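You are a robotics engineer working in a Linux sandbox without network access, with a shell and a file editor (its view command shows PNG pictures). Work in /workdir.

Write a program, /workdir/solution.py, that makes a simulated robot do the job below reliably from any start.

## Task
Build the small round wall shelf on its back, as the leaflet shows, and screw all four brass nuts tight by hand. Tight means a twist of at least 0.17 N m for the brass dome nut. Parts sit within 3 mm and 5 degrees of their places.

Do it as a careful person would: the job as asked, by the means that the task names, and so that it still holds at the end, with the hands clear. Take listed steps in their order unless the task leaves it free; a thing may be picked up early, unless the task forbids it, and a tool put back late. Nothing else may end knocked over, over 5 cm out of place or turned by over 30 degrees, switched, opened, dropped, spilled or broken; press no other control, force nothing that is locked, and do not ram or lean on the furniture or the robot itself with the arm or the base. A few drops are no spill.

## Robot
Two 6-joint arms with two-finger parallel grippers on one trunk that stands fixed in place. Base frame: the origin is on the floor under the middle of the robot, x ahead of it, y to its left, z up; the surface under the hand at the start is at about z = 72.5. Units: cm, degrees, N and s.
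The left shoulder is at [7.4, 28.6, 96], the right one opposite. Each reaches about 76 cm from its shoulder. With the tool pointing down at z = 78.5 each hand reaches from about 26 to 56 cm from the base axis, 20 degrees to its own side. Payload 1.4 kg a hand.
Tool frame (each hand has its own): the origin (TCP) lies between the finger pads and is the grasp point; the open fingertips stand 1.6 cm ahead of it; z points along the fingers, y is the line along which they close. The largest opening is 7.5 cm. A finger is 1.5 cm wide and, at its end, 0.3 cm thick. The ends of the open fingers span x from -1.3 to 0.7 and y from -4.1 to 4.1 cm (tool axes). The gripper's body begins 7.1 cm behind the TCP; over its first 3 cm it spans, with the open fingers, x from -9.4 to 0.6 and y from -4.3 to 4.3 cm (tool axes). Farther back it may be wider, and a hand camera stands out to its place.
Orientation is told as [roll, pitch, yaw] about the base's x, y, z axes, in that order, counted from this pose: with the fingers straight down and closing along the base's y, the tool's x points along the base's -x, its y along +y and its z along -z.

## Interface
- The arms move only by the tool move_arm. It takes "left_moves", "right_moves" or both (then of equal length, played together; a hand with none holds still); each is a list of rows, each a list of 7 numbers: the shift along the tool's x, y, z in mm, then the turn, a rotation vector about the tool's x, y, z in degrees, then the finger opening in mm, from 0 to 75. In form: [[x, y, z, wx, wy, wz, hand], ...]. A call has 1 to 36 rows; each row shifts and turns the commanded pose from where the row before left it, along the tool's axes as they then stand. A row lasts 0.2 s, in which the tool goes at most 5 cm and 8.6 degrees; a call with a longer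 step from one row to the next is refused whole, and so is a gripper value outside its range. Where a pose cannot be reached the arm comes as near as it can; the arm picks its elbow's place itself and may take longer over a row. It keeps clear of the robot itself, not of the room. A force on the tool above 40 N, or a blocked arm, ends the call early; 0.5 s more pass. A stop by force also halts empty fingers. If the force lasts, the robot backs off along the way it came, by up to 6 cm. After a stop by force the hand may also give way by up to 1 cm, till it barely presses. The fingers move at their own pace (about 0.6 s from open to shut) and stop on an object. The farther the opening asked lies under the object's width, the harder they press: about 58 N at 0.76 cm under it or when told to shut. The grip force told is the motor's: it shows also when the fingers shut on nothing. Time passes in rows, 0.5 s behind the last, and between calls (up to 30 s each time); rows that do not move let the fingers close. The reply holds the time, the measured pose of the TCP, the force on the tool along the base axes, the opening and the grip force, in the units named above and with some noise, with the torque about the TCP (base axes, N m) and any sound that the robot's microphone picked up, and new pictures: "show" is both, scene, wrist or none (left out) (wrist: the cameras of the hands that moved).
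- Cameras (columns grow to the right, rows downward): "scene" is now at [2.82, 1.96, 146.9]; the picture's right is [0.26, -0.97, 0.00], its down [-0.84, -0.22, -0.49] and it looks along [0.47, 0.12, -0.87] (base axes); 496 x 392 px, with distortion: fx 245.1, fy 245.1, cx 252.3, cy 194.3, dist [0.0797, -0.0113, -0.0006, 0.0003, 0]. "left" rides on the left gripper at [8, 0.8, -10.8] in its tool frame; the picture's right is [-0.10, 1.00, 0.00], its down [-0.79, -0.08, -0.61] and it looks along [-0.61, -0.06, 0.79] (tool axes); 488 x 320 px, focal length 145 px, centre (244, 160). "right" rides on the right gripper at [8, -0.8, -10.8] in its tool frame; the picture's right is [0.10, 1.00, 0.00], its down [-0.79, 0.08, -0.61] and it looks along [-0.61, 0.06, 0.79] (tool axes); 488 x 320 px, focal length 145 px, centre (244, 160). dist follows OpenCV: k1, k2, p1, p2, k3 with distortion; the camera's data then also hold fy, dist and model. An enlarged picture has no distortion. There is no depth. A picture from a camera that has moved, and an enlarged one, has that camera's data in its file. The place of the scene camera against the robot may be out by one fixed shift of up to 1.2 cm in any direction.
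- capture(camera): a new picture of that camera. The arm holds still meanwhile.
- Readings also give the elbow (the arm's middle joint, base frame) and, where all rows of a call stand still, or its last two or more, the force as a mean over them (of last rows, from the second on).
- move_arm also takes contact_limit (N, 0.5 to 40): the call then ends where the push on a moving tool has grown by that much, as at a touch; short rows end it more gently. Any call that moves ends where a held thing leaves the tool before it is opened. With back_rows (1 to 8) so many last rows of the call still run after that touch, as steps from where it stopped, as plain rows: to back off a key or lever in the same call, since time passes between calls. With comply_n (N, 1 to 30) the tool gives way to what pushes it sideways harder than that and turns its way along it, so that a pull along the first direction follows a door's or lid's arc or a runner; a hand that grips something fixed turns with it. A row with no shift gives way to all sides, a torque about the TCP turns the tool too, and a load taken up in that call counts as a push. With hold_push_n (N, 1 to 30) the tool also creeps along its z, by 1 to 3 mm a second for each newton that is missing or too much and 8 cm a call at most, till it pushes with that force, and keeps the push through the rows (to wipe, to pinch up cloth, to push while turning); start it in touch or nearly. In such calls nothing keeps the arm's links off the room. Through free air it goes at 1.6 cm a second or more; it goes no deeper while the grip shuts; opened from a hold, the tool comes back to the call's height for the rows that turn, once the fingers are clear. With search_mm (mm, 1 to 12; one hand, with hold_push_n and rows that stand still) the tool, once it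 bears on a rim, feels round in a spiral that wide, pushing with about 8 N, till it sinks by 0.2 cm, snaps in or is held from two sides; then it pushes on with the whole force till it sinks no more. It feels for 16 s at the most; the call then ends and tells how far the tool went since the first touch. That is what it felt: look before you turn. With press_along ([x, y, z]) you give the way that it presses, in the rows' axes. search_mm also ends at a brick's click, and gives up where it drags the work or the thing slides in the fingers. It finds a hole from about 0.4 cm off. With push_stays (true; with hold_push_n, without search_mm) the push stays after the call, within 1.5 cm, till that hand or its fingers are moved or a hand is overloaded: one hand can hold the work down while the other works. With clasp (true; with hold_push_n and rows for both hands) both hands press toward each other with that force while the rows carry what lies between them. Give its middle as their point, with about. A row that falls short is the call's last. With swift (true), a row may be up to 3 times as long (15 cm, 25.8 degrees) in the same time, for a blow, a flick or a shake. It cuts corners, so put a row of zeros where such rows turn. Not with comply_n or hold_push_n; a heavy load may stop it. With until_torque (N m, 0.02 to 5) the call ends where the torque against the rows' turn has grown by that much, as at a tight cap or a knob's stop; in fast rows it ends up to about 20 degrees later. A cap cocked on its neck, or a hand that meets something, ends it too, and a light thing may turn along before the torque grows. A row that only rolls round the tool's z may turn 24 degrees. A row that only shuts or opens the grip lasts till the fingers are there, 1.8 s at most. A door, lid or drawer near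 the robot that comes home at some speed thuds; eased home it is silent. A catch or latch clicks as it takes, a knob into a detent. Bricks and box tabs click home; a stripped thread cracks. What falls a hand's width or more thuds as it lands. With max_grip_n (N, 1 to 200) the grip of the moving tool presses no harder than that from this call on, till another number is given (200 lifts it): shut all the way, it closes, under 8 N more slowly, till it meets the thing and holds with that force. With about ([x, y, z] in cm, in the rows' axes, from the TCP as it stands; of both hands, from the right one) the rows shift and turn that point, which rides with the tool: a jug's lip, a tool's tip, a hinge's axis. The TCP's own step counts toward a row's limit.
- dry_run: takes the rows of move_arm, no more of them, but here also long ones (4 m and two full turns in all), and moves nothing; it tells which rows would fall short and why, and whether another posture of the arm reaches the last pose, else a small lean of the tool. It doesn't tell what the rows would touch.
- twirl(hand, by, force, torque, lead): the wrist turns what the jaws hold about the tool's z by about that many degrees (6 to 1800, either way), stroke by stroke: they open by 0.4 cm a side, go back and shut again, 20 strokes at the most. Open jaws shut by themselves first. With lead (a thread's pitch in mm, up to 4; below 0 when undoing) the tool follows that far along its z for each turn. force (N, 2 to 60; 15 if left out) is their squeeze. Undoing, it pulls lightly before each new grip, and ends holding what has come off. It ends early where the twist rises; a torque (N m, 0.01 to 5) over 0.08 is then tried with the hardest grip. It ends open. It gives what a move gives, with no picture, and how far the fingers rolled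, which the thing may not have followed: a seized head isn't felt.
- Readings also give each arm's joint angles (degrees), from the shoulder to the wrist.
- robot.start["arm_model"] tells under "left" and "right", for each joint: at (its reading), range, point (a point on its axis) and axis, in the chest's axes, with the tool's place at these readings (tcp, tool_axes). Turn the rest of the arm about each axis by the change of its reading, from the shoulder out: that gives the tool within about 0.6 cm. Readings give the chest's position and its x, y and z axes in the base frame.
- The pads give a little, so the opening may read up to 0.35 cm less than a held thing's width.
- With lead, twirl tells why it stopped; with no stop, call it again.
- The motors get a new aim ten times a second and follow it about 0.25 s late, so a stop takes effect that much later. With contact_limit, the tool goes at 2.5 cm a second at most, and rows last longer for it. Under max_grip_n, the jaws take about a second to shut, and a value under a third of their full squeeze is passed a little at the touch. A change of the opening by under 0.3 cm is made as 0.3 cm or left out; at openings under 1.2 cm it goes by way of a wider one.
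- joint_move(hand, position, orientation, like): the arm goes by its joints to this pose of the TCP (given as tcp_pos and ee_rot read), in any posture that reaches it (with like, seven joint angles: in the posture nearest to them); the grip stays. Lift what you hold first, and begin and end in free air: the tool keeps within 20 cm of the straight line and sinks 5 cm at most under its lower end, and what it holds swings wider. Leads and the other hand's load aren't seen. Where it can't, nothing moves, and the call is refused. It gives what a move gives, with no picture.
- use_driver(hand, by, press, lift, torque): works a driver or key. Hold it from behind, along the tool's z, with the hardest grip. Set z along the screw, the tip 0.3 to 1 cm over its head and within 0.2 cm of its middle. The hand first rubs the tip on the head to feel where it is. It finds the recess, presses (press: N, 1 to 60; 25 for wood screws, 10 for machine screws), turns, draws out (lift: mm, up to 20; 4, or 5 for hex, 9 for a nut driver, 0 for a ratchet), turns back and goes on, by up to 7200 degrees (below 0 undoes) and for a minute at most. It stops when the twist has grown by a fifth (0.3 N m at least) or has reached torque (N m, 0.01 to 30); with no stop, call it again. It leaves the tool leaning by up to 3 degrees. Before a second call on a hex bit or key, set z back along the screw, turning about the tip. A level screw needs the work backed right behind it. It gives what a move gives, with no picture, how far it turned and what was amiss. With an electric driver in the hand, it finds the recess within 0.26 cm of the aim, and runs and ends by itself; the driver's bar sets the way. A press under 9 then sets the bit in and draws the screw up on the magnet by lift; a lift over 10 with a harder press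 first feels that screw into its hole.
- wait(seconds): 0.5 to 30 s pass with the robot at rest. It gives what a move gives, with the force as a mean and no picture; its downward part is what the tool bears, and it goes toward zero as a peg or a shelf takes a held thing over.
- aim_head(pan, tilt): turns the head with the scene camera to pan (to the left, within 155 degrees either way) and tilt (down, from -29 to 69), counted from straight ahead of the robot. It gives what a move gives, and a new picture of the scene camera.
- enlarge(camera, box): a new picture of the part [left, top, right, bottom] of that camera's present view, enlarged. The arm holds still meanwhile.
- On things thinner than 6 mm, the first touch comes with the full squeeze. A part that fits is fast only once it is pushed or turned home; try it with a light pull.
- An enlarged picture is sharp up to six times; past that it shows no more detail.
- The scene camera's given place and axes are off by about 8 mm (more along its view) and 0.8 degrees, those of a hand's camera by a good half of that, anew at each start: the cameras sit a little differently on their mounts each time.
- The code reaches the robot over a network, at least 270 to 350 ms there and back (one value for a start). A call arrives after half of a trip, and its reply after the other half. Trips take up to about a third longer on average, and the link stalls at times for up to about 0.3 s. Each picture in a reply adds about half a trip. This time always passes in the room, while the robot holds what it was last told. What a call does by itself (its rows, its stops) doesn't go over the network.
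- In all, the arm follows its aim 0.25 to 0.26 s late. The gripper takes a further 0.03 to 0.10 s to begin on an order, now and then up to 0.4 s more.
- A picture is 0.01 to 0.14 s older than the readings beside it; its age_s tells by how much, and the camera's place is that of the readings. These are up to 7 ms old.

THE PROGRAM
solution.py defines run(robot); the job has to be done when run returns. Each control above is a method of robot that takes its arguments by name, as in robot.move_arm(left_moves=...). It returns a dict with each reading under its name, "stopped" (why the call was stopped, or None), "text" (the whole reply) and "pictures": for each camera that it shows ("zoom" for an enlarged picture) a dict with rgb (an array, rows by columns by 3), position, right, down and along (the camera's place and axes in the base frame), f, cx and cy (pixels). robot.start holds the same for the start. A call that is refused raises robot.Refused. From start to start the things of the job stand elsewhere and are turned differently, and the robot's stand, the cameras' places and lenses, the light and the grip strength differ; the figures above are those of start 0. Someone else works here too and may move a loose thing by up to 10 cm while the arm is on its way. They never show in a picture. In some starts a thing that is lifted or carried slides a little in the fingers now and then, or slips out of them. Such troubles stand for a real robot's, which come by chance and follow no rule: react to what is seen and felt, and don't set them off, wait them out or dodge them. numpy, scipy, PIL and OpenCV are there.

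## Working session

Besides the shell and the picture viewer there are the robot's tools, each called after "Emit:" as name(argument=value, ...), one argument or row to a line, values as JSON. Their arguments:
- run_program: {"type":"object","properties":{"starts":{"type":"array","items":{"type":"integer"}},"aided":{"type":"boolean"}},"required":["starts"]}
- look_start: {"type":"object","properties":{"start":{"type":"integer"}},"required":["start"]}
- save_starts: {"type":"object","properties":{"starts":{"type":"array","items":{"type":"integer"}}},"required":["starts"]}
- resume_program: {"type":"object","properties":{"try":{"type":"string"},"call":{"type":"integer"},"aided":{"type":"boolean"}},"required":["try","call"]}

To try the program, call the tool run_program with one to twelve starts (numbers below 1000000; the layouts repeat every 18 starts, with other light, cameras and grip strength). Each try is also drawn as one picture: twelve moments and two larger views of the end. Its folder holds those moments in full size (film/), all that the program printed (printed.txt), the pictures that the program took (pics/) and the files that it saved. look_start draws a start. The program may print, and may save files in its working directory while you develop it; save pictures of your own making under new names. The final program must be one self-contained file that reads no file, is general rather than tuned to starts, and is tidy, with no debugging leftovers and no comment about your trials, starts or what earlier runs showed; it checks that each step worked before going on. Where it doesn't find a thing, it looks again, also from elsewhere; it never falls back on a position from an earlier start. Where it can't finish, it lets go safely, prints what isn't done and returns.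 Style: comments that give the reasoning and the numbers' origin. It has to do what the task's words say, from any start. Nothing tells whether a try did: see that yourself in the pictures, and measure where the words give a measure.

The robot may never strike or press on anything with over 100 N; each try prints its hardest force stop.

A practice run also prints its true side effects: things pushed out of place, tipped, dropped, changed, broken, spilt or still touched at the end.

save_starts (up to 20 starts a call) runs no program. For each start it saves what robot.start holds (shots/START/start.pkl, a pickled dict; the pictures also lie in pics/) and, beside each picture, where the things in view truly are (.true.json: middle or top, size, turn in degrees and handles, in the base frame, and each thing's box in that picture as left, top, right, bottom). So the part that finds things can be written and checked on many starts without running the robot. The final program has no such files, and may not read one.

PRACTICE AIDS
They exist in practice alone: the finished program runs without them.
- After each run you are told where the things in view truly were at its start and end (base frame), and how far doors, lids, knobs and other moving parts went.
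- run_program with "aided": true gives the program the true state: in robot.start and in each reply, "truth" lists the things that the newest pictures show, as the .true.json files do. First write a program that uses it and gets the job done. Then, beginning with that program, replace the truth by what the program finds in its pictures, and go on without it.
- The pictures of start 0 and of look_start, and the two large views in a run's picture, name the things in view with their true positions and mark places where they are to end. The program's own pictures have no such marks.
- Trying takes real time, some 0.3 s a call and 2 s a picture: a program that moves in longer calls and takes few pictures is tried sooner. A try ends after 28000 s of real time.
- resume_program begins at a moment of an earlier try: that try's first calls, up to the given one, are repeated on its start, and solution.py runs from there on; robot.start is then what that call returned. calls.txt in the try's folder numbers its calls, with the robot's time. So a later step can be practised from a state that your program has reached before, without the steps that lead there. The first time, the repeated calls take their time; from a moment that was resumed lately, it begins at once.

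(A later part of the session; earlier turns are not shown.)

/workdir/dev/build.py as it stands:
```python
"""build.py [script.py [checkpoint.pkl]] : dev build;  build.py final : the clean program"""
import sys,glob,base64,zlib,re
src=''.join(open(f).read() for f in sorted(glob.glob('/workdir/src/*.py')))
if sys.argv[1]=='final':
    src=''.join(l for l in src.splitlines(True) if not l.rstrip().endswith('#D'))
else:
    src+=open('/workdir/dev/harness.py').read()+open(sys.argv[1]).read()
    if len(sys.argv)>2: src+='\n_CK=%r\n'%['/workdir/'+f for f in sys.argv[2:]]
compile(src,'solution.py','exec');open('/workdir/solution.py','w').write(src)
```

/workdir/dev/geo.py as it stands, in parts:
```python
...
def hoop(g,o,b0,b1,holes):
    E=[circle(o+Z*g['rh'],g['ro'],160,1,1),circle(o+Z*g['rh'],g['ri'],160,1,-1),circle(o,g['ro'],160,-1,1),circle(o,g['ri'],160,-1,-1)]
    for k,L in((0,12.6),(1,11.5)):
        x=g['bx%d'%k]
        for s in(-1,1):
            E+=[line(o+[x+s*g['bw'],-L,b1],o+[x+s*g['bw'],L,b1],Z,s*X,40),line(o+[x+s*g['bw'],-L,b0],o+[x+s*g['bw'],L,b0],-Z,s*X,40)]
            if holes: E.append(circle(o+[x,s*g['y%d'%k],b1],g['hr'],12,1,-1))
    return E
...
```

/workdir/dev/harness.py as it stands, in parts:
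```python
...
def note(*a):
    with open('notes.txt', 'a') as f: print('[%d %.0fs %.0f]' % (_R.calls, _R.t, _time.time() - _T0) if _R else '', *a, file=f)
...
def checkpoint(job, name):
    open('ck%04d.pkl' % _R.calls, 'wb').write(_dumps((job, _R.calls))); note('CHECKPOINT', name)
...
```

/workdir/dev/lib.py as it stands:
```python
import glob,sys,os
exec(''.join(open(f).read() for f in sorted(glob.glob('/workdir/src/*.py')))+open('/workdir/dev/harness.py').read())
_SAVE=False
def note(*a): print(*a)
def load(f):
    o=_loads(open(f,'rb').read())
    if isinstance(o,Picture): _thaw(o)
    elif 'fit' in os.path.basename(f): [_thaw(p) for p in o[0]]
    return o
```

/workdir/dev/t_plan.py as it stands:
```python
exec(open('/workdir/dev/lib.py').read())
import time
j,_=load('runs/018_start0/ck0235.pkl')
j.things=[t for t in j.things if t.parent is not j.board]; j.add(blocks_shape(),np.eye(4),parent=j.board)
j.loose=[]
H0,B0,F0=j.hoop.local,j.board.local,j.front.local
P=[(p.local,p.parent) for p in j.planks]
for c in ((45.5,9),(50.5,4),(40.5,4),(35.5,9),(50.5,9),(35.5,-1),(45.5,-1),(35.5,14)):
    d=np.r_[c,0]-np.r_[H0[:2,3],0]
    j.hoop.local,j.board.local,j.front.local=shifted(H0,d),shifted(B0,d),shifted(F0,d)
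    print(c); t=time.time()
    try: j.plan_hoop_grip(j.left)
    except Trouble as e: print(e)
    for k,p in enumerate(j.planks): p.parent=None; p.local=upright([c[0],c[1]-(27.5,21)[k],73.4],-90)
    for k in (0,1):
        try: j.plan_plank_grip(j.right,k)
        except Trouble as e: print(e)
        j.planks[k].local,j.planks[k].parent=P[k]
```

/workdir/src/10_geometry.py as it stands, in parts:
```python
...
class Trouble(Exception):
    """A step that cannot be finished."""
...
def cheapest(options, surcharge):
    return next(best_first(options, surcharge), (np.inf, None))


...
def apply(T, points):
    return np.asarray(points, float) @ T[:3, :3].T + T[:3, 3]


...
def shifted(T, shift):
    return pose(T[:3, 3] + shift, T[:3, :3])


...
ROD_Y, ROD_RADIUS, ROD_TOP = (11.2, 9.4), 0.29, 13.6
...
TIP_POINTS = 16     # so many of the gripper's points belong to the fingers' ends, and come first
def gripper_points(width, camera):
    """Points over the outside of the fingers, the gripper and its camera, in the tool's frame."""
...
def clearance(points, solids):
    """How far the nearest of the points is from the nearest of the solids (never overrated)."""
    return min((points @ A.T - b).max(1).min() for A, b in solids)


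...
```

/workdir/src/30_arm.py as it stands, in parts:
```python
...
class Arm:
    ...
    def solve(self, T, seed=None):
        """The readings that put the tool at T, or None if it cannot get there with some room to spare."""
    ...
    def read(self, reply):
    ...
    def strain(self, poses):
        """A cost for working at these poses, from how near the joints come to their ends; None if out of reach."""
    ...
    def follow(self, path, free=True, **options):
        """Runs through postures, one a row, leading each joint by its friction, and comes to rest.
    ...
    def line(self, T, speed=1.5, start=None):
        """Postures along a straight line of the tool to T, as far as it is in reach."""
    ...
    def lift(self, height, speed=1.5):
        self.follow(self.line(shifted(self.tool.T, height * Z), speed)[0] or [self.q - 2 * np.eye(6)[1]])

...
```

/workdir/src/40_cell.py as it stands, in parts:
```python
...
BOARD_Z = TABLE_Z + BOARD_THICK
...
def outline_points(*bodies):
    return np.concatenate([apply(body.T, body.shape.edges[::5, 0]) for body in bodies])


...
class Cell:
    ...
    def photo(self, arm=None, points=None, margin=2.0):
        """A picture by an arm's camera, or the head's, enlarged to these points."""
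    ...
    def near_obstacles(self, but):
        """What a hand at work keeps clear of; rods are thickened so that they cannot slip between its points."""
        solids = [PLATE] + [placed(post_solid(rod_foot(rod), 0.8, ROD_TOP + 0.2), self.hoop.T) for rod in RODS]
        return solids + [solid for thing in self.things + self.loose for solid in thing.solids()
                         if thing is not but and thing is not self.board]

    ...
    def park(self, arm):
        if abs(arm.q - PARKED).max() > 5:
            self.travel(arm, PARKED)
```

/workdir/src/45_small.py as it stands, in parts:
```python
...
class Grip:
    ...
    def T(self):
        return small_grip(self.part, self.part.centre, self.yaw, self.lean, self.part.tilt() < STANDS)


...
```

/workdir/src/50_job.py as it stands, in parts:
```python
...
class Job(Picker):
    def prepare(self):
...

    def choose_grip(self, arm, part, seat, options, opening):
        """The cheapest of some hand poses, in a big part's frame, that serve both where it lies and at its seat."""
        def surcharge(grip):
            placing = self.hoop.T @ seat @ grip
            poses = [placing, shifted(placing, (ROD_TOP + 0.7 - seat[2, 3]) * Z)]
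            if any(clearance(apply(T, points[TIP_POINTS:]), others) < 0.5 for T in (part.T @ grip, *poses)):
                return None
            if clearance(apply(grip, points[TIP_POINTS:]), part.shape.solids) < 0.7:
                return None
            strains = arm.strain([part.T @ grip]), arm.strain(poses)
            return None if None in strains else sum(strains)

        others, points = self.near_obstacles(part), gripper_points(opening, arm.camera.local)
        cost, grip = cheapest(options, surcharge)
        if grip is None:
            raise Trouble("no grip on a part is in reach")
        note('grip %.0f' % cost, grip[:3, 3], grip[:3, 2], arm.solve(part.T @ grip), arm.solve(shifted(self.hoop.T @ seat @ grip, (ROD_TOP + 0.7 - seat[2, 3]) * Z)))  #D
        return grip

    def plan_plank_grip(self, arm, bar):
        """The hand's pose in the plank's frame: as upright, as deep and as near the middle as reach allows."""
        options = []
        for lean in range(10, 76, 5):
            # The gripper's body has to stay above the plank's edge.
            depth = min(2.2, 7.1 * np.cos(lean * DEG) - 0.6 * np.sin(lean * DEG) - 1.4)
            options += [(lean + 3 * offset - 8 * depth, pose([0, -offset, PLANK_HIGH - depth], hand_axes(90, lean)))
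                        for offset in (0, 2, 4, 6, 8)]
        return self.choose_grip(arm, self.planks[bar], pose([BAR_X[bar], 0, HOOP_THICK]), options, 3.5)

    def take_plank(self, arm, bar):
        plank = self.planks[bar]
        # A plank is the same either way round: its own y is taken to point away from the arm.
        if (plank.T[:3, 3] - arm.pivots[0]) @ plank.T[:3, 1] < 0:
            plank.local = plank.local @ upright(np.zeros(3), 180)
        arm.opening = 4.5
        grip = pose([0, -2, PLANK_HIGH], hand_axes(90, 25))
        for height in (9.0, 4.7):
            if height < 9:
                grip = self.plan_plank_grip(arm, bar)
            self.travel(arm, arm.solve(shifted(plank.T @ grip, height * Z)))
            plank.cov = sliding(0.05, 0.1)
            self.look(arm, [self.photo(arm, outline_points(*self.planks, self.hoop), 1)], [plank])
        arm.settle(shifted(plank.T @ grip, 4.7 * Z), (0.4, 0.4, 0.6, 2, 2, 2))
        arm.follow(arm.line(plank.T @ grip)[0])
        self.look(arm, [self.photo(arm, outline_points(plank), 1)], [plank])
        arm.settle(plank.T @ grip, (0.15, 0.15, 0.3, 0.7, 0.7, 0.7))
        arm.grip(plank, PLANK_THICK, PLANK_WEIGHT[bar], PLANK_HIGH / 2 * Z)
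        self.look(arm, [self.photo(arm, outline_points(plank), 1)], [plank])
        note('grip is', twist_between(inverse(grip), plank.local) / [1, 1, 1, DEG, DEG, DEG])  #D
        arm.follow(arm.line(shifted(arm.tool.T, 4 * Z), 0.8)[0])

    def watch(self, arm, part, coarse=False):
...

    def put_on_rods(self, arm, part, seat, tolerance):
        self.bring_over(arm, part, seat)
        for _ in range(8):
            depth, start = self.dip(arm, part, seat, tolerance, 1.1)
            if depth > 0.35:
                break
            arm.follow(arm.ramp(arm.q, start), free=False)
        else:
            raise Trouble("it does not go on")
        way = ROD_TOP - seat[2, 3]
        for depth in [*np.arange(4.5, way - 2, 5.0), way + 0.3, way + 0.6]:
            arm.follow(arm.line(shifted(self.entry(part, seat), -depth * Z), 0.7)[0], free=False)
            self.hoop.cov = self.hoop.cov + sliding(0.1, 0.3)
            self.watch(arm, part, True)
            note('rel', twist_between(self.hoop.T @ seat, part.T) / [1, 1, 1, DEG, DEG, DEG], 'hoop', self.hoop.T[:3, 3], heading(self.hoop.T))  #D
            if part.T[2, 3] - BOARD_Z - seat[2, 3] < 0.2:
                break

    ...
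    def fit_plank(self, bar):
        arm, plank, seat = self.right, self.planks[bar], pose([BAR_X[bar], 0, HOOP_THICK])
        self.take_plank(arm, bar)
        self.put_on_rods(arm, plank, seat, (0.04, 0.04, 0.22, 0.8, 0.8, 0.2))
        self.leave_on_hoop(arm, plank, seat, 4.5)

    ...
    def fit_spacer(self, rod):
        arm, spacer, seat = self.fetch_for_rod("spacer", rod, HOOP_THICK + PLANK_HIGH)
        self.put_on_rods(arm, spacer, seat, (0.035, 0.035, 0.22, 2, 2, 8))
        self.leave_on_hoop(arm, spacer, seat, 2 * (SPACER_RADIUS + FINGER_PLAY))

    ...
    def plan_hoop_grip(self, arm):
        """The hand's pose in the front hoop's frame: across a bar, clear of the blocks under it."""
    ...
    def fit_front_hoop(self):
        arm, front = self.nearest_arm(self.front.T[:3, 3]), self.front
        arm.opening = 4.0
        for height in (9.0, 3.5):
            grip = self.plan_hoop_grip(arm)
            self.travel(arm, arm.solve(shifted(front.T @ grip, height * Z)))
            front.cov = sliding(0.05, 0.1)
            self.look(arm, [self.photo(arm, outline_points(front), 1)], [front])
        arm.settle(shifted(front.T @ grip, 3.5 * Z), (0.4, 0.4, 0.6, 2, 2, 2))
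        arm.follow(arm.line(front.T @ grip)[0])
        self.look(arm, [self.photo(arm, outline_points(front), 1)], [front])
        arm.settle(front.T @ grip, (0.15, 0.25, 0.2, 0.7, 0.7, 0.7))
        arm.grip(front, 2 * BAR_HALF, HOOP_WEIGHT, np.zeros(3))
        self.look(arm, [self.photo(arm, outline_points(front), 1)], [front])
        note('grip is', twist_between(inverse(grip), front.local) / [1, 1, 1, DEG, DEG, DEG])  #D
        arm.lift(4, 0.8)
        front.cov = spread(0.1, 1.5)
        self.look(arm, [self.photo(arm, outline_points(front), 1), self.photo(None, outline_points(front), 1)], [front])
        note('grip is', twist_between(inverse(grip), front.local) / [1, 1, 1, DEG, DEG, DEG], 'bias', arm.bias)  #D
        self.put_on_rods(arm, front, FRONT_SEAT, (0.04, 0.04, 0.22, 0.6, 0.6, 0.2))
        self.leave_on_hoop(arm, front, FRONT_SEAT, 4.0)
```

```bash
cd /workdir; python3 - <<'E'
p='src/50_job.py'; s=open(p).read()
a=s.index("    def choose_grip"); b=s.index("    def plan_plank_grip")
s=s[:a]+'''    def choose_grip(self, arm, part, seat, options, opening):
        """The cheapest of some hand poses, in a big part's frame, that serve both where it lies and at its seat.

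        Also returns how far short of the seat to let go: a hand that leans far would meet a rod.
        """
        def surcharge(option):
            grip, short = option
            poses = [shifted(self.hoop.T @ seat @ grip, lift * Z) for lift in (short, ROD_TOP + 0.7 - seat[2, 3])]
            if any(clearance(apply(T, points), others) < 0.6 for T in (part.T @ grip, *poses)):
                return None
            if clearance(apply(grip, points), part.shape.solids) < 0.7:
                return None
            strains = arm.strain([part.T @ grip]), arm.strain(poses)
            return None if None in strains else sum(strains)

        others, points = self.near_obstacles(part), gripper_points(opening, arm.camera.local)[TIP_POINTS:]
        cost, option = cheapest([(cost + 12 * short, (grip, short)) for cost, grip in options for short in (0, 0.8, 1.6)],
                                surcharge)
        if option is None:
            raise Trouble("no grip on a part is in reach")
        note('grip %.0f' % cost, option[1], option[0][:3, 3], option[0][:3, 2], arm.solve(part.T @ option[0]))  #D
        return option

'''+s[b:]
s=s.replace('''                grip = self.plan_plank_grip(arm, bar)
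''','''                grip, short = self.plan_plank_grip(arm, bar)
''')
s=s.replace('''        arm.follow(arm.line(shifted(arm.tool.T, 4 * Z), 0.8)[0])
''','''        arm.lift(4, 0.8)
        return short
''')
s=s.replace("def put_on_rods(self, arm, part, seat, tolerance):","def put_on_rods(self, arm, part, seat, tolerance, short=0):")
s=s.replace('''        way = ROD_TOP - seat[2, 3]
        for depth in [*np.arange(4.5, way - 2, 5.0), way + 0.3, way + 0.6]:''','''        way = ROD_TOP - seat[2, 3] - short
        for depth in [*np.arange(4.5, way - 2, 5.0), way + 0.3 * (short == 0), way + 0.6]:''')
s=s.replace("if part.T[2, 3] - BOARD_Z - seat[2, 3] < 0.2:","if part.T[2, 3] - BOARD_Z - seat[2, 3] < 0.2 + 1.4 * short:")
s=s.replace('''        self.take_plank(arm, bar)
        self.put_on_rods(arm, plank, seat, (0.04, 0.04, 0.22, 0.8, 0.8, 0.2))''','''        short = self.take_plank(arm, bar)
        self.put_on_rods(arm, plank, seat, (0.04, 0.04, 0.22, 0.8, 0.8, 0.2), short)''')
s=s.replace("grip = self.plan_hoop_grip(arm)","grip, _ = self.plan_hoop_grip(arm)")
open(p,'w').write(s)
E
python3 dev/t_plan.py | grep -A3 -E '^\((50|45.5, 9)'
cat > dev/s1.py <<'E'
def dev_run(robot, j):
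    j = Job(robot); j.prepare(); checkpoint(j, 'survey')
    j.fit_plank(0); checkpoint(j, 'long'); j.fit_plank(1); checkpoint(j, 'short')
    for rod in ((0,-1),(1,-1),(0,1),(1,1)):
        j.fit_spacer(rod); checkpoint(j, 'spacer %s' % (rod,))
    j.fit_front_hoop(); checkpoint(j, 'front')
    j.park(j.left); j.photo(None, outline_points(j.hoop, j.front)); checkpoint(j, 'parked')
E
python3 dev/build.py dev/s1.py
```

```text
(45.5, 9)
grip 13 0 [5.   0.23 1.2 ] [ 0.   -0.26 -0.97] [ -18.13   51.67   78.38   50.48   76.16 -107.95]
grip 46 0 [ 0.   -2.    7.82] [ 0.    0.82 -0.57] [ 25.46  18.26 146.4  -39.98 110.92  15.22]
grip 12 0 [0.  0.  7.8] [ 0.    0.5  -0.87] [ 28.78  29.31 109.28  11.12 104.04  24.98]
(50.5, 4)
grip 7 0 [-7.    0.23  1.2 ] [ 0.   -0.26 -0.97] [ -14.03   36.58  106.84   36.39   75.79 -103.7 ]
grip 89 1.6 [ 0.   -2.    8.94] [ 0.    0.91 -0.42] [ 14.13  24.92 146.29 -58.51 103.26   6.04]
grip 16 0 [0.  0.  7.8] [ 0.    0.5  -0.87] [ 19.34  33.86 102.21  11.95  99.77  16.48]
--
(50.5, 9)
grip 14 0 [-7.   -0.08  1.2 ] [ 0.  0. -1.] [ -14.43   36.49  108.33   31.26   90.26 -103.6 ]
grip 98 1.6 [ 0.   -2.    9.54] [ 0.    0.94 -0.34] [ 23.86  28.23 144.97 -64.4  112.8    8.75]
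grip 23 0 [0.  0.  7.8] [ 0.    0.64 -0.77] [ 27.32  33.09 107.8   -0.98 107.34  21.29]
```

Emit:
run_program(
  starts=[0,2,3,6,11,16],
)

```text
start 0: the program ran to its end; ended at 998 s after 604 calls; force stops 0; side effects: front hoop is still touched; picture: runs/019_start0/film.png
truly, at the start (base frame, cm): front hoop middle [45.5, 43.0, 75.6], turned -90.0 degrees; long drilled plank middle [45.5, -18.5, 78.4], turned 180.0 degrees; short drilled plank middle [45.5, -12.0, 78.4], turned 180.0 degrees; white spacer middle [32.6, -21.6, 73.9], turned 126.0 degrees; white spacer middle [55.9, -26.4, 73.9], turned 21.0 degrees; white spacer middle [61.1, -24.9, 73.9], turned -155.0 degrees; white spacer middle [46.6, -22.1, 73.9], turned 16.0 degrees; brass dome nut middle [37.8, -23.6, 74.2], turned 25.0 degrees; brass dome nut middle [42.0, -30.5, 74.2], turned 90.0 degrees; brass dome nut middle [49.0, -30.5, 74.2], turned 90.0 degrees; brass dome nut middle [56.0, -30.5, 74.2], turned 90.0 degrees; back hoop middle [45.5, 9.0, 80.2], turned -90.0 degrees; hoop shelf job board middle [45.5, 13.0, 74.0], turned -90.0 degrees
truly, at the end (base frame, cm): front hoop middle [49.5, 12.2, 87.3], turned -89.0 degrees; long drilled plank middle [55.9, 12.3, 79.3], turned -95.0 degrees; short drilled plank middle [42.5, 12.0, 79.3], turned -89.0 degrees; white spacer middle [42.8, 2.7, 84.8], turned 151.0 degrees; white spacer middle [54.4, 23.4, 74.8], turned 110.0 degrees; white spacer middle [42.5, 21.5, 84.8], turned -74.0 degrees; white spacer middle [54.8, 1.1, 84.8], turned 39.0 degrees; brass dome nut middle [37.8, -23.6, 74.2], turned 25.0 degrees; brass dome nut middle [42.0, -30.5, 74.2], turned 90.0 degrees; brass dome nut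 middle [49.0, -30.5, 74.2], turned 90.0 degrees; brass dome nut middle [56.0, -30.5, 74.2], turned 90.0 degrees; back hoop middle [49.6, 12.2, 80.2], turned -89.0 degrees; hoop shelf job board middle [45.5, 13.0, 74.0], turned -90.0 degrees; orange t-shirt middle [76.8, 2.4, 75.7], its own corners (two of the hem, then the upper outer ends) [[68.9, 2.0, 72.6], [76.1, 2.8, 72.6], [81.7, -7.4, 72.6], [71.3, 10.1, 72.6]], the middle of its top edge [85.2, 0.2, 73.0], 21% lying open
Traceback (most recent call last):
  File "solution.py", line 1845, in run
    try: dev_run(_R, job)
         ~~~~~~~^^^^^^^^^
  File "solution.py", line 1852, in dev_run
    j.fit_front_hoop(); checkpoint(j, 'front')
    ~~~~~~~~~~~~~~~~^^
  File "solution.py", line 1765, in fit_front_hoop
    self.put_on_rods(arm, front, FRONT_SEAT, (0.04, 0.04, 0.22, 0.6, 0.6, 0.2))
    ~~~~~~~~~~~~~~~~^^^^^^^^^^^^^^^^^^^^^^^^^^^^^^^^^^^^^^^^^^^^^^^^^^^^^^^^^^^
  File "solution.py", line 1678, in put_on_rods
    raise Trouble("it does not go on")
<run_path>.Trouble: it does not go on

start 2: the program ran to its end; ended at 494 s after 271 calls; force stops 0; side effects: hoop collar3 is still touched; picture: runs/019_start2/film.png
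truly, at the start (base frame, cm): front hoop middle [50.5, 38.0, 75.6], turned -90.0 degrees; long drilled plank middle [50.5, -23.5, 78.4], turned 180.0 degrees; short drilled plank middle [50.5, -17.0, 78.4], turned 180.0 degrees; white spacer middle [42.3, -30.8, 73.9], turned 126.0 degrees; white spacer middle [31.9, -25.1, 73.2], turned -87.0 degrees; white spacer middle [39.5, -26.5, 73.9], turned 134.0 degrees; brass dome nut middle [40.0, -35.5, 74.2], turned 90.0 degrees; brass dome nut middle [47.0, -35.5, 74.2], turned 90.0 degrees; brass dome nut middle [54.0, -35.5, 74.2], turned 90.0 degrees; brass dome nut middle [58.7, -34.7, 74.2], turned -133.0 degrees; back hoop middle [50.5, 4.0, 80.2], turned -90.0 degrees; hoop shelf job board middle [50.5, 8.0, 74.0], turned -90.0 degrees
truly, at the end (base frame, cm): front hoop middle [50.5, 38.0, 75.6], turned -90.0 degrees; long drilled plank middle [41.8, 4.4, 75.0], turned -123.0 degrees; short drilled plank middle [45.4, 5.1, 80.4], turned -89.0 degrees; white spacer middle [55.8, -7.3, 73.9], turned 151.0 degrees; white spacer middle [45.6, -33.4, 73.9], turned -11.0 degrees; white spacer middle [43.7, -5.3, 87.8], turned 152.0 degrees; white spacer middle [65.3, -26.2, 73.9], turned 89.0 degrees; brass dome nut middle [40.0, -35.5, 74.2], turned 90.0 degrees; brass dome nut middle [47.2, -36.0, 74.2], turned 92.0 degrees; brass dome nut middle [54.0, -35.5, 74.2], turned 90.0 degrees; brass dome nut middle [58.7, -34.7, 74.2], turned -133.0 degrees; back hoop middle [44.8, 6.5, 80.2], turned -123.0 degrees; hoop shelf job board middle [50.5, 8.0, 74.0], turned -90.0 degrees; orange t-shirt middle [81.8, -2.6, 75.7], its own corners (two of the hem, then the upper outer ends) [[73.9, -3.0, 72.6], [81.1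, -2.2, 72.6], [86.7, -12.4, 72.6], [76.3, 5.1, 72.6]], the middle of its top edge [90.2, -4.8, 73.0], 21% lying open
Traceback (most recent call last):
  File "solution.py", line 1845, in run
    try: dev_run(_R, job)
         ~~~~~~~^^^^^^^^^
  File "solution.py", line 1851, in dev_run
    j.fit_spacer(rod); checkpoint(j, 'spacer %s' % (rod,))
    ~~~~~~~~~~~~^^^^^
  File "solution.py", line 1732, in fit_spacer
    self.put_on_rods(arm, spacer, seat, (0.035, 0.035, 0.22, 2, 2, 8))
    ~~~~~~~~~~~~~~~~^^^^^^^^^^^^^^^^^^^^^^^^^^^^^^^^^^^^^^^^^^^^^^^^^^
  File "solution.py", line 1678, in put_on_rods
    raise Trouble("it does not go on")
<run_path>.Trouble: it does not go on

start 3: the program ran to its end; ended at 798 s after 351 calls; force stops 1, the hardest at 41 N; side effects: none; picture: runs/019_start3/film.png
truly, at the start (base frame, cm): front hoop middle [40.5, 38.0, 75.6], turned -90.0 degrees; long drilled plank middle [40.5, -23.5, 78.4], turned 180.0 degrees; short drilled plank middle [40.5, -17.0, 78.4], turned 180.0 degrees; white spacer middle [56.5, -32.0, 73.9], turned -35.0 degrees; white spacer middle [26.1, -36.5, 73.9], turned 71.0 degrees; white spacer middle [22.6, -31.2, 73.2], turned 93.0 degrees; white spacer middle [34.7, -28.8, 73.9], turned 112.0 degrees; brass dome nut middle [30.0, -35.5, 74.2], turned 90.0 degrees; brass dome nut middle [36.3, -33.5, 74.2], turned 148.0 degrees; brass dome nut middle [44.0, -35.5, 74.2], turned 90.0 degrees; brass dome nut middle [51.0, -35.5, 74.2], turned 90.0 degrees; back hoop middle [40.5, 4.0, 80.2], turned -90.0 degrees; hoop shelf job board middle [40.5, 8.0, 74.0], turned -90.0 degrees
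truly, at the end (base frame, cm): front hoop middle [40.5, 38.0, 75.6], turned -90.0 degrees; long drilled plank middle [45.9, 3.9, 79.3], turned -88.0 degrees; short drilled plank middle [33.9, 3.4, 79.3], turned -88.0 degrees; white spacer middle [46.3, -7.3, 84.8], turned 1.0 degrees; white spacer middle [45.5, 15.1, 84.8], turned -56.0 degrees; white spacer middle [22.6, -31.2, 73.2], turned 93.0 degrees; white spacer middle [34.2, -6.0, 84.8], turned 152.0 degrees; brass dome nut middle [30.0, -35.5, 74.2], turned 90.0 degrees; brass dome nut middle [36.3, -33.5, 74.2], turned 148.0 degrees; brass dome nut middle [44.0, -35.5, 74.2], turned 90.0 degrees; brass dome nut middle [51.0, -35.5, 74.2], turned 90.0 degrees; back hoop middle [40.9, 3.7, 80.2], turned -88.0 degrees; hoop shelf job board middle [40.5, 8.0, 74.0], turned -90.0 degrees
Traceback (most recent call last):
  File "solution.py", line 1845, in run
    try: dev_run(_R, job)
         ~~~~~~~^^^^^^^^^
  File "solution.py", line 1851, in dev_run
    j.fit_spacer(rod); checkpoint(j, 'spacer %s' % (rod,))
    ~~~~~~~~~~~~^^^^^
  File "solution.py", line 1731, in fit_spacer
    arm, spacer, seat = self.fetch_for_rod("spacer", rod, HOOP_THICK + PLANK_HIGH)
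                        ~~~~~~~~~~~~~~~~~~^^^^^^^^^^^^^^^^^^^^^^^^^^^^^^^^^^^^^^^^
  File "solution.py", line 1725, in fetch_for_rod
    grip = self.fetch(arm, kind, {lean: cost for lean, (cost, _) in stances.items()})
  File "solution.py", line 1540, in fetch
    part = self.inspect(hand, guess)
  File "solution.py", line 1419, in inspect
    if not self.view_from_above(arm, guess.T[:3, 3], self.failures_at(guess)):
           ~~~~~~~~~~~~~~~~~~~~^^^^^^^^^^^^^^^^^^^^^^^^^^^^^^^^^^^^^^^^^^^^^^
  File "solution.py", line 1375, in view_from_above
    self.travel(arm, arm.solve(T))
    ~~~~~~~~~~~^^^^^^^^^^^^^^^^^^^
  File "solution.py", line 1286, in travel
    raise Trouble(f"the {arm.side} arm was stopped on its way")
<run_path>.Trouble: the right arm was stopped on its way

start 6: the program ran to its end; ended at 222 s after 152 calls; force stops 0; side effects: hoop long is still touched; picture: runs/019_start6/film.png
truly, at the start (base frame, cm): front hoop middle [50.5, 43.0, 75.6], turned -90.0 degrees; long drilled plank middle [50.5, -18.5, 78.4], turned 180.0 degrees; short drilled plank middle [50.5, -12.0, 78.4], turned 180.0 degrees; white spacer middle [32.3, -19.4, 73.0], turned -117.0 degrees; white spacer middle [54.8, -25.6, 73.9], turned 13.0 degrees; white spacer middle [39.7, -21.5, 73.9], turned 92.0 degrees; white spacer middle [64.6, -23.9, 73.9], turned 63.0 degrees; brass dome nut middle [34.0, -29.2, 74.2], turned 14.0 degrees; brass dome nut middle [47.2, -25.4, 74.2], turned 84.0 degrees; brass dome nut middle [54.0, -30.5, 74.2], turned 90.0 degrees; brass dome nut middle [61.0, -30.5, 74.2], turned 90.0 degrees; back hoop middle [50.5, 9.0, 80.2], turned -90.0 degrees; hoop shelf job board middle [50.5, 13.0, 74.0], turned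 -90.0 degrees
truly, at the end (base frame, cm): front hoop middle [50.5, 43.0, 75.6], turned -90.0 degrees; long drilled plank middle [55.5, 9.0, 91.8], turned -90.0 degrees; short drilled plank middle [50.5, -12.0, 78.4], turned -180.0 degrees; white spacer middle [32.3, -19.4, 73.0], turned -117.0 degrees; white spacer middle [54.8, -25.6, 73.9], turned 13.0 degrees; white spacer middle [39.7, -21.5, 73.9], turned 92.0 degrees; brass dome nut middle [34.0, -29.2, 74.2], turned 14.0 degrees; brass dome nut middle [47.2, -25.4, 74.2], turned 84.0 degrees; brass dome nut middle [61.0, -30.5, 74.2], turned 90.0 degrees; back hoop middle [50.5, 9.0, 80.2], turned -90.0 degrees; hoop shelf job board middle [50.5, 13.0, 74.0], turned -90.0 degrees; orange t-shirt middle [81.8, 2.4, 75.7], its own corners (two of the hem, then the upper outer ends) [[73.9, 2.0, 72.6], [81.1, 2.8, 72.6], [86.7, -7.4, 72.6], [76.3, 10.1, 72.6]], the middle of its top edge [90.2, 0.2, 73.0], 21% lying open
Traceback (most recent call last):
  File "solution.py", line 1845, in run
    try: dev_run(_R, job)
         ~~~~~~~^^^^^^^^^
  File "solution.py", line 1849, in dev_run
    j.fit_plank(0); checkpoint(j, 'long'); j.fit_plank(1); checkpoint(j, 'short')
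    ~~~~~~~~~~~^^^
  File "solution.py", line 1697, in fit_plank
    self.put_on_rods(arm, plank, seat, (0.04, 0.04, 0.22, 0.8, 0.8, 0.2), short)
    ~~~~~~~~~~~~~~~~^^^^^^^^^^^^^^^^^^^^^^^^^^^^^^^^^^^^^^^^^^^^^^^^^^^^^^^^^^^^
  File "solution.py", line 1678, in put_on_rods
    raise Trouble("it does not go on")
<run_path>.Trouble: it does not go on

start 11: the program ran to its end; ended at 191 s after 115 calls; force stops 0; side effects: none; picture: runs/019_start11/film.png
truly, at the start (base frame, cm): front hoop middle [35.5, 33.0, 75.6], turned -90.0 degrees; long drilled plank middle [35.5, -28.5, 78.4], turned 180.0 degrees; short drilled plank middle [35.5, -22.0, 78.4], turned 180.0 degrees; white spacer middle [20.2, -32.1, 73.9], turned 100.0 degrees; white spacer middle [41.0, -31.5, 73.9], turned 1.0 degrees; white spacer middle [36.4, -32.8, 73.9], turned -104.0 degrees; brass dome nut middle [27.5, -37.4, 74.2], turned -79.0 degrees; brass dome nut middle [32.0, -40.5, 74.2], turned 90.0 degrees; brass dome nut middle [38.1, -40.6, 74.2], turned -123.0 degrees; brass dome nut middle [42.8, -39.5, 74.2], turned -176.0 degrees; back hoop middle [35.5, -1.0, 80.2], turned -90.0 degrees; hoop shelf job board middle [35.5, 3.0, 74.0], turned -90.0 degrees; orange t-shirt middle [66.8, -7.6, 75.7], its own corners (two of the hem, then the upper outer ends) [[58.9, -8.0, 72.6], [66.1, -7.2, 72.6], [71.7, -17.4, 72.6], [61.3, 0.1, 72.6]], the middle of its top edge [75.2, -9.8, 73.0], 21% lying open
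truly, at the end (base frame, cm): front hoop middle [35.5, 33.0, 75.6], turned -90.0 degrees; long drilled plank middle [40.4, -1.1, 79.3], turned -90.0 degrees; short drilled plank middle [28.4, -1.2, 79.3], turned -90.0 degrees; white spacer middle [20.2, -32.1, 73.9], turned 100.0 degrees; white spacer middle [41.0, -31.5, 73.9], turned 1.0 degrees; white spacer middle [36.4, -32.8, 73.9], turned -104.0 degrees; brass dome nut middle [27.5, -37.4, 74.2], turned -79.0 degrees; brass dome nut middle [32.0, -40.5, 74.2], turned 90.0 degrees; brass dome nut middle [38.1, -40.6, 74.2], turned -123.0 degrees; brass dome nut middle [42.8, -39.5, 74.2], turned -176.0 degrees; back hoop middle [35.5, -1.1, 80.2], turned -90.0 degrees; dragonfly plaque middle [47.5, 80.0, 76.9], turned -94.0 degrees; hoop shelf job board middle [35.5, 3.0, 74.0], turned -90.0 degrees
Traceback (most recent call last):
  File "solution.py", line 1845, in run
    try: dev_run(_R, job)
         ~~~~~~~^^^^^^^^^
  File "solution.py", line 1851, in dev_run
    j.fit_spacer(rod); checkpoint(j, 'spacer %s' % (rod,))
    ~~~~~~~~~~~~^^^^^
  File "solution.py", line 1731, in fit_spacer
    arm, spacer, seat = self.fetch_for_rod("spacer", rod, HOOP_THICK + PLANK_HIGH)
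                        ~~~~~~~~~~~~~~~~~~^^^^^^^^^^^^^^^^^^^^^^^^^^^^^^^^^^^^^^^^
  File "solution.py", line 1725, in fetch_for_rod
    grip = self.fetch(arm, kind, {lean: cost for lean, (cost, _) in stances.items()})
  File "solution.py", line 1540, in fetch
    part = self.inspect(hand, guess)
  File "solution.py", line 1419, in inspect
    if not self.view_from_above(arm, guess.T[:3, 3], self.failures_at(guess)):
           ~~~~~~~~~~~~~~~~~~~~^^^^^^^^^^^^^^^^^^^^^^^^^^^^^^^^^^^^^^^^^^^^^^
  File "solution.py", line 1375, in view_from_above
    self.travel(arm, arm.solve(T))
    ~~~~~~~~~~~^^^^^^^^^^^^^^^^^^^
  File "solution.py", line 1286, in travel
    raise Trouble(f"the {arm.side} arm was stopped on its way")
<run_path>.Trouble: the right arm was stopped on its way

start 16: the program ran to its end; ended at 608 s after 390 calls; force stops 0; side effects: front hoop is still touched; picture: runs/019_start16/film.png
truly, at the start (base frame, cm): front hoop middle [35.5, 48.0, 75.6], turned -90.0 degrees; long drilled plank middle [35.5, -13.5, 78.4], turned -180.0 degrees; short drilled plank middle [35.5, -7.0, 78.4], turned -180.0 degrees; white spacer middle [35.9, -19.2, 73.9], turned 83.0 degrees; white spacer middle [22.3, -16.6, 73.9], turned -66.0 degrees; white spacer middle [43.8, -20.2, 73.9], turned -87.0 degrees; brass dome nut middle [17.7, -20.3, 73.9], turned -25.0 degrees; brass dome nut middle [32.0, -25.5, 74.2], turned 90.0 degrees; brass dome nut middle [39.0, -25.5, 74.2], turned 90.0 degrees; brass dome nut middle [45.6, -24.2, 74.2], turned 126.0 degrees; back hoop middle [35.5, 14.0, 80.2], turned -90.0 degrees; hoop shelf job board middle [35.5, 18.0, 74.0], turned -90.0 degrees; checked duster middle [66.5, -17.7, 74.6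], its own corners [[64.1, -19.3, 72.6], [69.2, -9.0, 72.6], [69.1, -13.6, 76.9], [57.9, -28.7, 72.6]], 21% lying open
truly, at the end (base frame, cm): front hoop middle [35.4, 14.1, 87.2], turned -90.0 degrees; long drilled plank middle [40.4, 14.0, 79.3], turned -90.0 degrees; short drilled plank middle [28.4, 14.1, 79.3], turned -90.0 degrees; white spacer middle [28.4, 23.5, 84.8], turned 140.0 degrees; white spacer middle [40.5, 25.2, 84.8], turned 13.0 degrees; white spacer middle [28.4, 4.6, 84.8], turned -78.0 degrees; white spacer middle [40.4, 2.9, 84.8], turned -59.0 degrees; brass dome nut middle [17.7, -20.2, 73.9], turned -26.0 degrees; brass dome nut middle [32.0, -25.5, 74.2], turned 90.0 degrees; brass dome nut middle [39.0, -25.5, 74.2], turned 90.0 degrees; brass dome nut middle [45.6, -24.2, 74.2], turned 126.0 degrees; back hoop middle [35.4, 14.0, 80.2], turned -90.0 degrees; hoop shelf job board middle [35.5, 18.0, 74.0], turned -90.0 degrees; orange t-shirt middle [66.8, 7.4, 75.7], its own corners (two of the hem, then the upper outer ends) [[58.9, 7.0, 72.6], [66.1, 7.8, 72.6], [71.7, -2.4, 72.6], [61.3, 15.1, 72.6]], the middle of its top edge [75.2, 5.2, 73.0], 21% lying open; checked duster middle [66.5, -17.7, 74.6], its own corners [[64.1, -19.3, 72.6], [69.2, -9.0, 72.6], [69.1, -13.6, 76.9], [57.9, -28.7, 72.6]], 21% lying open
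Traceback (most recent call last):
  File "solution.py", line 1845, in run
    try: dev_run(_R, job)
         ~~~~~~~^^^^^^^^^
  File "solution.py", line 1852, in dev_run
    j.fit_front_hoop(); checkpoint(j, 'front')
    ~~~~~~~~~~~~~~~~^^
  File "solution.py", line 1765, in fit_front_hoop
    self.put_on_rods(arm, front, FRONT_SEAT, (0.04, 0.04, 0.22, 0.6, 0.6, 0.2))
    ~~~~~~~~~~~~~~~~^^^^^^^^^^^^^^^^^^^^^^^^^^^^^^^^^^^^^^^^^^^^^^^^^^^^^^^^^^^
  File "solution.py", line 1678, in put_on_rods
    raise Trouble("it does not go on")
<run_path>.Trouble: it does not go on
```

```bash
cd /workdir; cat > dev/n.sh <<'E'
#!/bin/bash
# n.sh run [pattern-to-drop] : condensed notes
grep -v -e 'step ' -e ' fit0' -e '  settle' -e ' travel ' -e ' loose ' -e stances runs/$1/notes.txt | cut -c1-${2:-170}
E
chmod +x dev/n.sh; dev/n.sh 019_start6 | head -24; echo; dev/n.sh 019_start2 | head -32
```

```text
[26 49s 40] CHECKPOINT survey
[28 52s 45] grip 102 1.6 [ 0.   -2.    9.54] [ 0.    0.94 -0.34] [ 21.44  30.12 142.75 -60.83 109.67   8.87]
[34 66s 57] width 1.34
[35 66s 59] grip is [ 0.13 -0.03 -0.03  0.08 -0.06 -0.12]
[57 99s 100] pre [-0.01 -0.   -0.01  0.3  -0.02  0.  ] bias [-0.01 -0.8   0.46 -0.18  0.75  0.38]
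[60 102s 104] DIP [-0.01  0.11  0.79 -0.6   0.   -0.02] rel [ 0.04 -0.01  0.02 -0.21 -0.2  -0.01]
[70 114s 119] pre [ 0.02  0.03  0.03  0.28 -0.16 -0.04] bias [-0.01 -0.8  -0.38  0.33  0.7   0.12]
[73 118s 124] DIP [ 0.06  1.14 -1.24  0.85  0.01  0.  ] rel [-0.   -0.03 -0.13 -0.5   0.51  0.01]
[87 137s 145] pre [ 0.02 -0.01  0.13  0.24 -0.33 -0.07] bias [-0.   -1.24 -0.08  0.1   0.44  0.15]
[90 141s 149] DIP [-0.01  0.09 -0.02 -0.12  0.01 -0.02] rel [ 0.09  0.06  0.31 -0.04 -0.08  0.07]
[95 147s 157] pre [ 0.04 -0.04  0.07  0.08 -0.38 -0.16] bias [-0.   -1.24 -0.08  0.11  0.48  0.26]
[98 151s 162] DIP [-0.02  0.02  0.13  0.01  0.01 -0.03] rel [-0.03  0.04  0.27  0.    0.17  0.17]
[102 156s 168] pre [-0.03  0.02  0.15  0.2  -0.24  0.04] bias [-0.   -1.24 -0.08  0.08  0.44  0.39]
[105 160s 173] DIP [-0.02  0.2  -0.18  0.01 -0.01  0.  ] rel [ 0.12  0.01  0.25 -0.08  0.01 -0.05]
[110 166s 180] pre [-0.01 -0.03  0.08  0.07 -0.38 -0.03] bias [-0.   -1.24 -0.08 -0.09  0.48  0.2 ]
[113 170s 184] DIP [ 0.    0.22 -0.18  0.01 -0.01  0.03] rel [0.1  0.06 0.3  0.07 0.11 0.01]
[120 179s 194] pre [ 0.05  0.05 -0.04  0.25 -0.63 -0.06] bias [-0.   -1.24 -0.08 -0.23  0.72  0.13]
[123 183s 198] DIP [-0.06  0.41 -0.74  0.29  0.02 -0.01] rel [0.14 0.03 0.55 0.03 0.07 0.07]
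[148 214s 237] pre [-0.01  0.02 -0.11  0.29 -0.51 -0.04] bias [ 0.2  -1.22  0.39 -0.27  0.74  0.37]
[151 218s 243] DIP [ 0.01  0.98 -0.18  0.13  0.    0.01] rel [-0.03 -0.03 -0.33 -0.42  0.78  0.06]
[152 221s 246] Traceback (most recent call last):
  File "solution.py", line 1845, in run
    try: dev_run(_R, job)
         ~~~~~~~^^^^^^^^^

[26 48s 41] CHECKPOINT survey
[28 51s 45] grip 99 1.6 [ 0.   -2.    9.54] [ 0.    0.94 -0.34] [ 12.8   29.31 144.99 -62.05 101.93   0.96]
[34 65s 58] width 1.37
[35 65s 60] grip is [-0.27 -0.07  0.16  0.39 -0.74 -0.  ]
[50 92s 97] pre [ 0.02 -0.01 -0.04 -0.04 -0.42  0.06] bias [ 0.03  0.35 -0.55  0.25  0.11 -0.37]
[53 96s 103] DIP [-0.03  1.42 -0.26  0.03  0.03 -0.06] rel [-0.12 -0.03 -0.83 -0.32  1.07  0.07]
[56 100s 114] rel [-0.08  0.78 11.13 -3.84 -0.61  1.11] hoop [49.02  5.57 73.4 ] 0.4645466846682085
[59 107s 137] rel [  3.48   2.67  13.6    9.08 -14.43   5.26] hoop [49.02  5.57 73.4 ] 0.4645466846682085
[62 115s 160] rel [  3.55   2.66  13.52   8.74 -14.39   4.97] hoop [49.02  5.57 73.4 ] 0.4645466846682085
[64 122s 175] CHECKPOINT long
[66 128s 186] grip 21 0 [0.  0.  7.8] [ 0.    0.57 -0.82] [ 18.31  35.06 103.58  10.3  100.13  11.74]
[72 142s 205] width 1.37
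[73 142s 207] grip is [-0.07  0.12  0.08 -0.25 -0.27  0.02]
[97 186s 311] pre [ 0.    0.04  0.04 -0.24  0.39  0.09] bias [ 0.17  0.32 -0.35  0.25  0.03 -0.37]
[100 191s 322] DIP [ 0.04  1.9  -0.15 -0.05  0.04 -0.18] rel [-0.1  -0.11 -1.16 -0.53  0.46  0.09]
[103 196s 335] rel [ 0.1   0.03  8.18 -0.08 -0.24  0.2 ] hoop [49.02  5.57 73.4 ] 0.4645466846682085
[106 202s 347] rel [-0.08  0.    2.96 -0.1  -0.04  0.09] hoop [49.02  5.57 73.4 ] 0.4645466846682085
[109 208s 365] rel [ 0.61  1.42  1.45  2.95 -1.53  0.84] hoop [49.02  5.57 73.4 ] 0.4645466846682085
[112 213s 380] rel [ 0.64  1.44  1.42  2.96 -1.56  0.82] hoop [49.02  5.57 73.4 ] 0.4645466846682085
[114 219s 392] CHECKPOINT short
[117 226s 402] identify spacer 0.87 tilt 90 [ 30.6  -23.83  73.31] [1.   0.07 0.  ]
[117 226s 406] relay right yaw 4 lean -15 cost 56 to [ 44.37 -32.11  73.4 ] [ 0.69  0.15 -0.71]
[122 241s 416] width 1.39
[123 241s 417] in hand [ 0.04 -0.02  1.28] height -0.06 tilt 89.9
[133 263s 440] identify spacer 0.96 tilt 0 [ 41.07 -29.4   73.9 ] [-0. -0.  1.]
[133 263s 440] direct right yaw 1 lean 30 cost 5
[138 272s 448] width 1.44
[139 272s 448] in hand [0.35 0.   1.47] height 0.06 tilt 0.4
[155 299s 481] pre [-0.05 -0.01  0.13 -0.68  0.75 -0.11] bias [-0.1   0.68 -0.12  0.11 -0.09 -0.22]
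[158 304s 488] DIP [-0.06  1.61 -0.21  0.2   0.01  0.02] rel [-0.11 -0.12 -1.08  0.17  0.35  0.02]
[162 309s 497] rel [ 0.03 -0.07 -0.36 -0.25  0.23 -0.05] hoop [49.02  5.57 73.4 ] 0.4645466846682085
[164 316s 503] CHECKPOINT spacer (0, -1)
```

```bash
cd /workdir; dev/n.sh 019_start0 | grep -v -e identify -e width -e direct -e 'in hand' | head -62
```

```text
[26 50s 43] CHECKPOINT survey
[28 54s 48] grip 44 0 [ 0.   -2.    7.82] [ 0.    0.82 -0.57] [ 25.02  18.87 147.32 -40.86 110.67  14.79]
[36 69s 63] grip is [ 0.17 -0.03 -0.04  0.08  0.56  0.74]
[49 94s 93] pre [ 0.05 -0.05  0.07 -0.02  0.09 -0.19] bias [ 0.01 -0.39 -0.18  0.61  0.52  0.13]
[52 98s 100] DIP [-0.01  1.06  0.19 -0.29  0.12  0.03] rel [-0.05  0.01 -0.66 -0.23  0.31  0.09]
[55 102s 112] rel [ 0.16 -0.04 11.02 -4.54 -0.26  0.26] hoop [45.32  8.5  73.4 ] -0.36898418253985776
[58 109s 135] rel [ 2.07  2.12 11.68  6.54 -4.71  0.17] hoop [45.32  8.5  73.4 ] -0.36898418253985776
[61 117s 158] rel [ 0.71  0.01 11.66  5.23 -5.15 -3.53] hoop [47.16  9.99 73.4 ] 1.2936319707612467
[64 126s 184] rel [ 2.89  1.8  11.52  5.2  -4.89 -3.08] hoop [47.16  9.99 73.4 ] 1.2936319707612467
[66 133s 198] CHECKPOINT long
[68 138s 204] grip 18 0 [0.  0.  7.8] [ 0.    0.57 -0.82] [ 29.5   26.43 116.14   2.88 106.72  24.59]
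[74 151s 219] grip is [-0.1   0.03  0.13 -0.07 -0.19  0.01]
[125 233s 318] pre [-0.07 -0.07 -0.12 -0.39  0.48 -0.  ] bias [ 0.04 -0.78  0.28 -0.09 -0.12  0.28]
[128 237s 326] DIP [ 0.03  1.42 -0.06 -0.26 -0.03 -0.01] rel [ 0.14  0.11 -0.38  0.15 -0.35 -0.03]
[172 298s 394] pre [-0.26 -0.02 -0.19 -0.1   0.67  0.2 ] bias [ 0.11 -0.48  0.4   0.32  0.06  0.09]
[175 302s 402] DIP [-0.02  0.92  0.11 -0.2  -0.04 -0.09] rel [ 0.29  0.05 -0.08  0.03 -0.69 -0.19]
[217 360s 470] pre [ 0.16  0.    0.47 -0.12 -0.4  -0.06] bias [ 0.08 -0.47  1.68 -0.45  0.28  0.06]
[220 364s 478] DIP [-0.03  1.02  0.51 -0.7  -0.03 -0.05] rel [-0.1  -0.01 -1.05 -0.32  0.86  0.02]
[223 368s 490] rel [-0.12 -0.13  6.89 -0.83  1.23 -0.16] hoop [49.38 11.64 73.5 ] 0.8994435011071855
[226 373s 502] rel [-0.1  -0.14  1.71 -0.02  0.52  0.01] hoop [49.39 11.64 73.51] 0.8566802110306613
[229 377s 513] rel [-0.09 -0.12  0.09  0.09  0.23  0.04] hoop [49.38 11.64 73.5 ] 0.8632124302688066
[232 381s 524] rel [-0.09 -0.12  0.08  0.07  0.21  0.  ] hoop [49.38 11.64 73.5 ] 0.887004787449749
[234 385s 530] CHECKPOINT short
[235 385s 531] loose
[268 446s 593] pre [ 0.05  0.04 -0.16 -0.71  0.02 -1.68] bias [ 0.26 -0.38  0.27 -0.56  0.02  0.19]
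[271 450s 600] DIP [ 0.02  1.45  0.13 -0.29 -0.02  0.05] rel [-0.   -0.01 -0.6   0.5   0.27  1.66]
[275 454s 610] rel [ 0.21  0.04  1.88  0.41 -0.46  0.29] hoop [49.39 11.66 73.48] 0.9561298625165096
[279 459s 624] rel [ 0.19  0.02  1.88  0.45 -1.04 -0.21] hoop [49.41 11.66 73.46] 0.993718472943739
[281 465s 632] CHECKPOINT spacer (0, -1)
[323 529s 712] pre [ 0.03 -0.02  0.03 -1.28 -0.49 -0.61] bias [ 0.21 -0.11  0.74 -0.65  0.17  0.18]
[326 533s 720] DIP [-0.05  1.28  0.17 -0.2  -0.05 -0.02] rel [-0.09 -0.05 -0.68  0.9   1.01  0.65]
[330 537s 732] rel [ 0.03  0.05  0.64  0.46 -0.23 -0.04] hoop [49.41 11.64 73.44] 0.97857232673813
[334 542s 745] rel [ 0.05  0.03  0.12  0.53 -0.38 -0.05] hoop [49.43 11.64 73.44] 0.9571218922886653
[336 547s 753] CHECKPOINT spacer (1, -1)
[339 554s 760] relay right yaw 3 lean 20 cost 3 to [30.7   2.09 73.4 ] [ 0.21  0.27 -0.94]
[387 651s 881] pre [-0.01 -0.02  0.02 -0.49  0.87 -1.36] bias [ 0.09 -0.23 -0.12  0.13 -0.1  -0.03]
[390 655s 889] DIP [ 0.02  1.47  0.07 -0.19 -0.03  0.03] rel [-0.11  0.05 -0.75  0.62 -0.1   1.39]
[394 659s 900] rel [-0.06 -0.06 -0.27  0.19  0.26  0.08] hoop [49.41 11.65 73.44] 0.8522088474705733
[396 664s 904] CHECKPOINT spacer (0, 1)
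[400 676s 915] relay right yaw 4 lean 20 cost 4 to [30.7   2.09 73.4 ] [ 0.21  0.27 -0.94]
[446 770s 1029] pre [-0.01  0.01 -0.03  0.23  1.13 -0.19] bias [-0.14 -0.2  -0.29  0.01  0.07 -0.2 ]
[449 773s 1036] DIP [-0.06  2.14  0.19 -0.49 -0.   -0.01] rel [-0.08 -0.   -0.77 -0.05 -0.18  0.28]
[453 777s 1048] rel [ 0.06 -0.01  0.07  0.21 -0.14  0.01] hoop [49.43 11.64 73.45] 0.8600341778130686
[455 783s 1057] CHECKPOINT spacer (1, 1)
[455 783s 1058] grip 17 0 [-7.   -0.18  1.19] [-0.    0.09 -1.  ] [ -13.09   28.47  125.14   19.29   94.75 -102.57]
[457 790s 1064] grip 15 0 [-7.   -0.08  1.2 ] [ 0.  0. -1.] [ -15.8    28.03  123.25   22.55   91.03 -104.33]
[463 800s 1075] grip is [-0.09  0.02  0.01  0.21 -0.02 -0.14]
[466 804s 1083] grip is [-0.06  0.02  0.01  0.21 -0.22 -0.  ] bias [-0.13 -0.5  -0.52  0.21 -0.03 -0.21]
[491 842s 1126] pre [-0.   -0.04  0.07  0.25  0.12 -0.16] bias [-0.05 -0.83 -0.4   0.36  0.18 -0.14]
[494 846s 1136] DIP [ 0.03  0.66  0.14 -0.13  0.27 -0.01] rel [ 0.02  0.05 -0.09  0.02 -0.16  0.08]
[499 852s 1151] pre [-0.01 -0.05 -0.04 -0.21 -0.49  0.02] bias [-0.05 -0.83 -0.45  0.23  0.43 -0.27]
[502 856s 1160] DIP [-0.02  0.8   0.24 -0.19 -0.09 -0.02] rel [ 0.    0.05 -0.14  0.16  0.65 -0.04]
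[518 879s 1196] pre [ 0.01 -0.03  0.06 -0.05 -0.23 -0.1 ] bias [-0.04 -1.05 -0.87  0.52  0.21  0.09]
[521 883s 1204] DIP [ 0.    0.67  0.16 -0.14 -0.05  0.04] rel [-0.01  0.03 -0.11  0.06  0.34  0.16]
[527 891s 1224] pre [ 0.02  0.01 -0.    0.09 -0.45 -0.01] bias [-0.11 -1.22 -0.75  0.53  0.4  -0.07]
[530 895s 1233] DIP [-0.05  0.78  0.08 -0.12  0.04 -0.04] rel [ 0.    0.01 -0.1  -0.05  0.5  -0.03]
[567 946s 1349] pre [ 0.04 -0.02 -0.13  0.07 -0.08 -0.04] bias [-0.1  -1.33 -1.06  0.49  0.26 -0.01]
[570 950s 1358] DIP [ 0.08  0.93  0.19 -0.12  0.    0.03] rel [-0.04  0.02 -0.07 -0.    0.09  0.06]
[583 967s 1385] pre [-0.01 -0.05 -0.07 -0.29 -0.31 -0.01] bias [-0.11 -1.33 -0.9   0.15  0.21  0.  ]
[586 971s 1393] DIP [ 0.02  0.82  0.27 -0.23 -0.07  0.  ] rel [ 0.01  0.04 -0.1   0.23  0.35 -0.  ]
[593 981s 1411] pre [-0.03 -0.05  0.13 -0.18  0.31 -0.03] bias [ 0.03 -1.33 -1.03  0.77  0.08  0.02]
[596 985s 1420] DIP [ 0.01  0.58  0.18 -0.1  -0.09  0.  ] rel [ 0.01  0.05 -0.09  0.15 -0.22  0.03]
```

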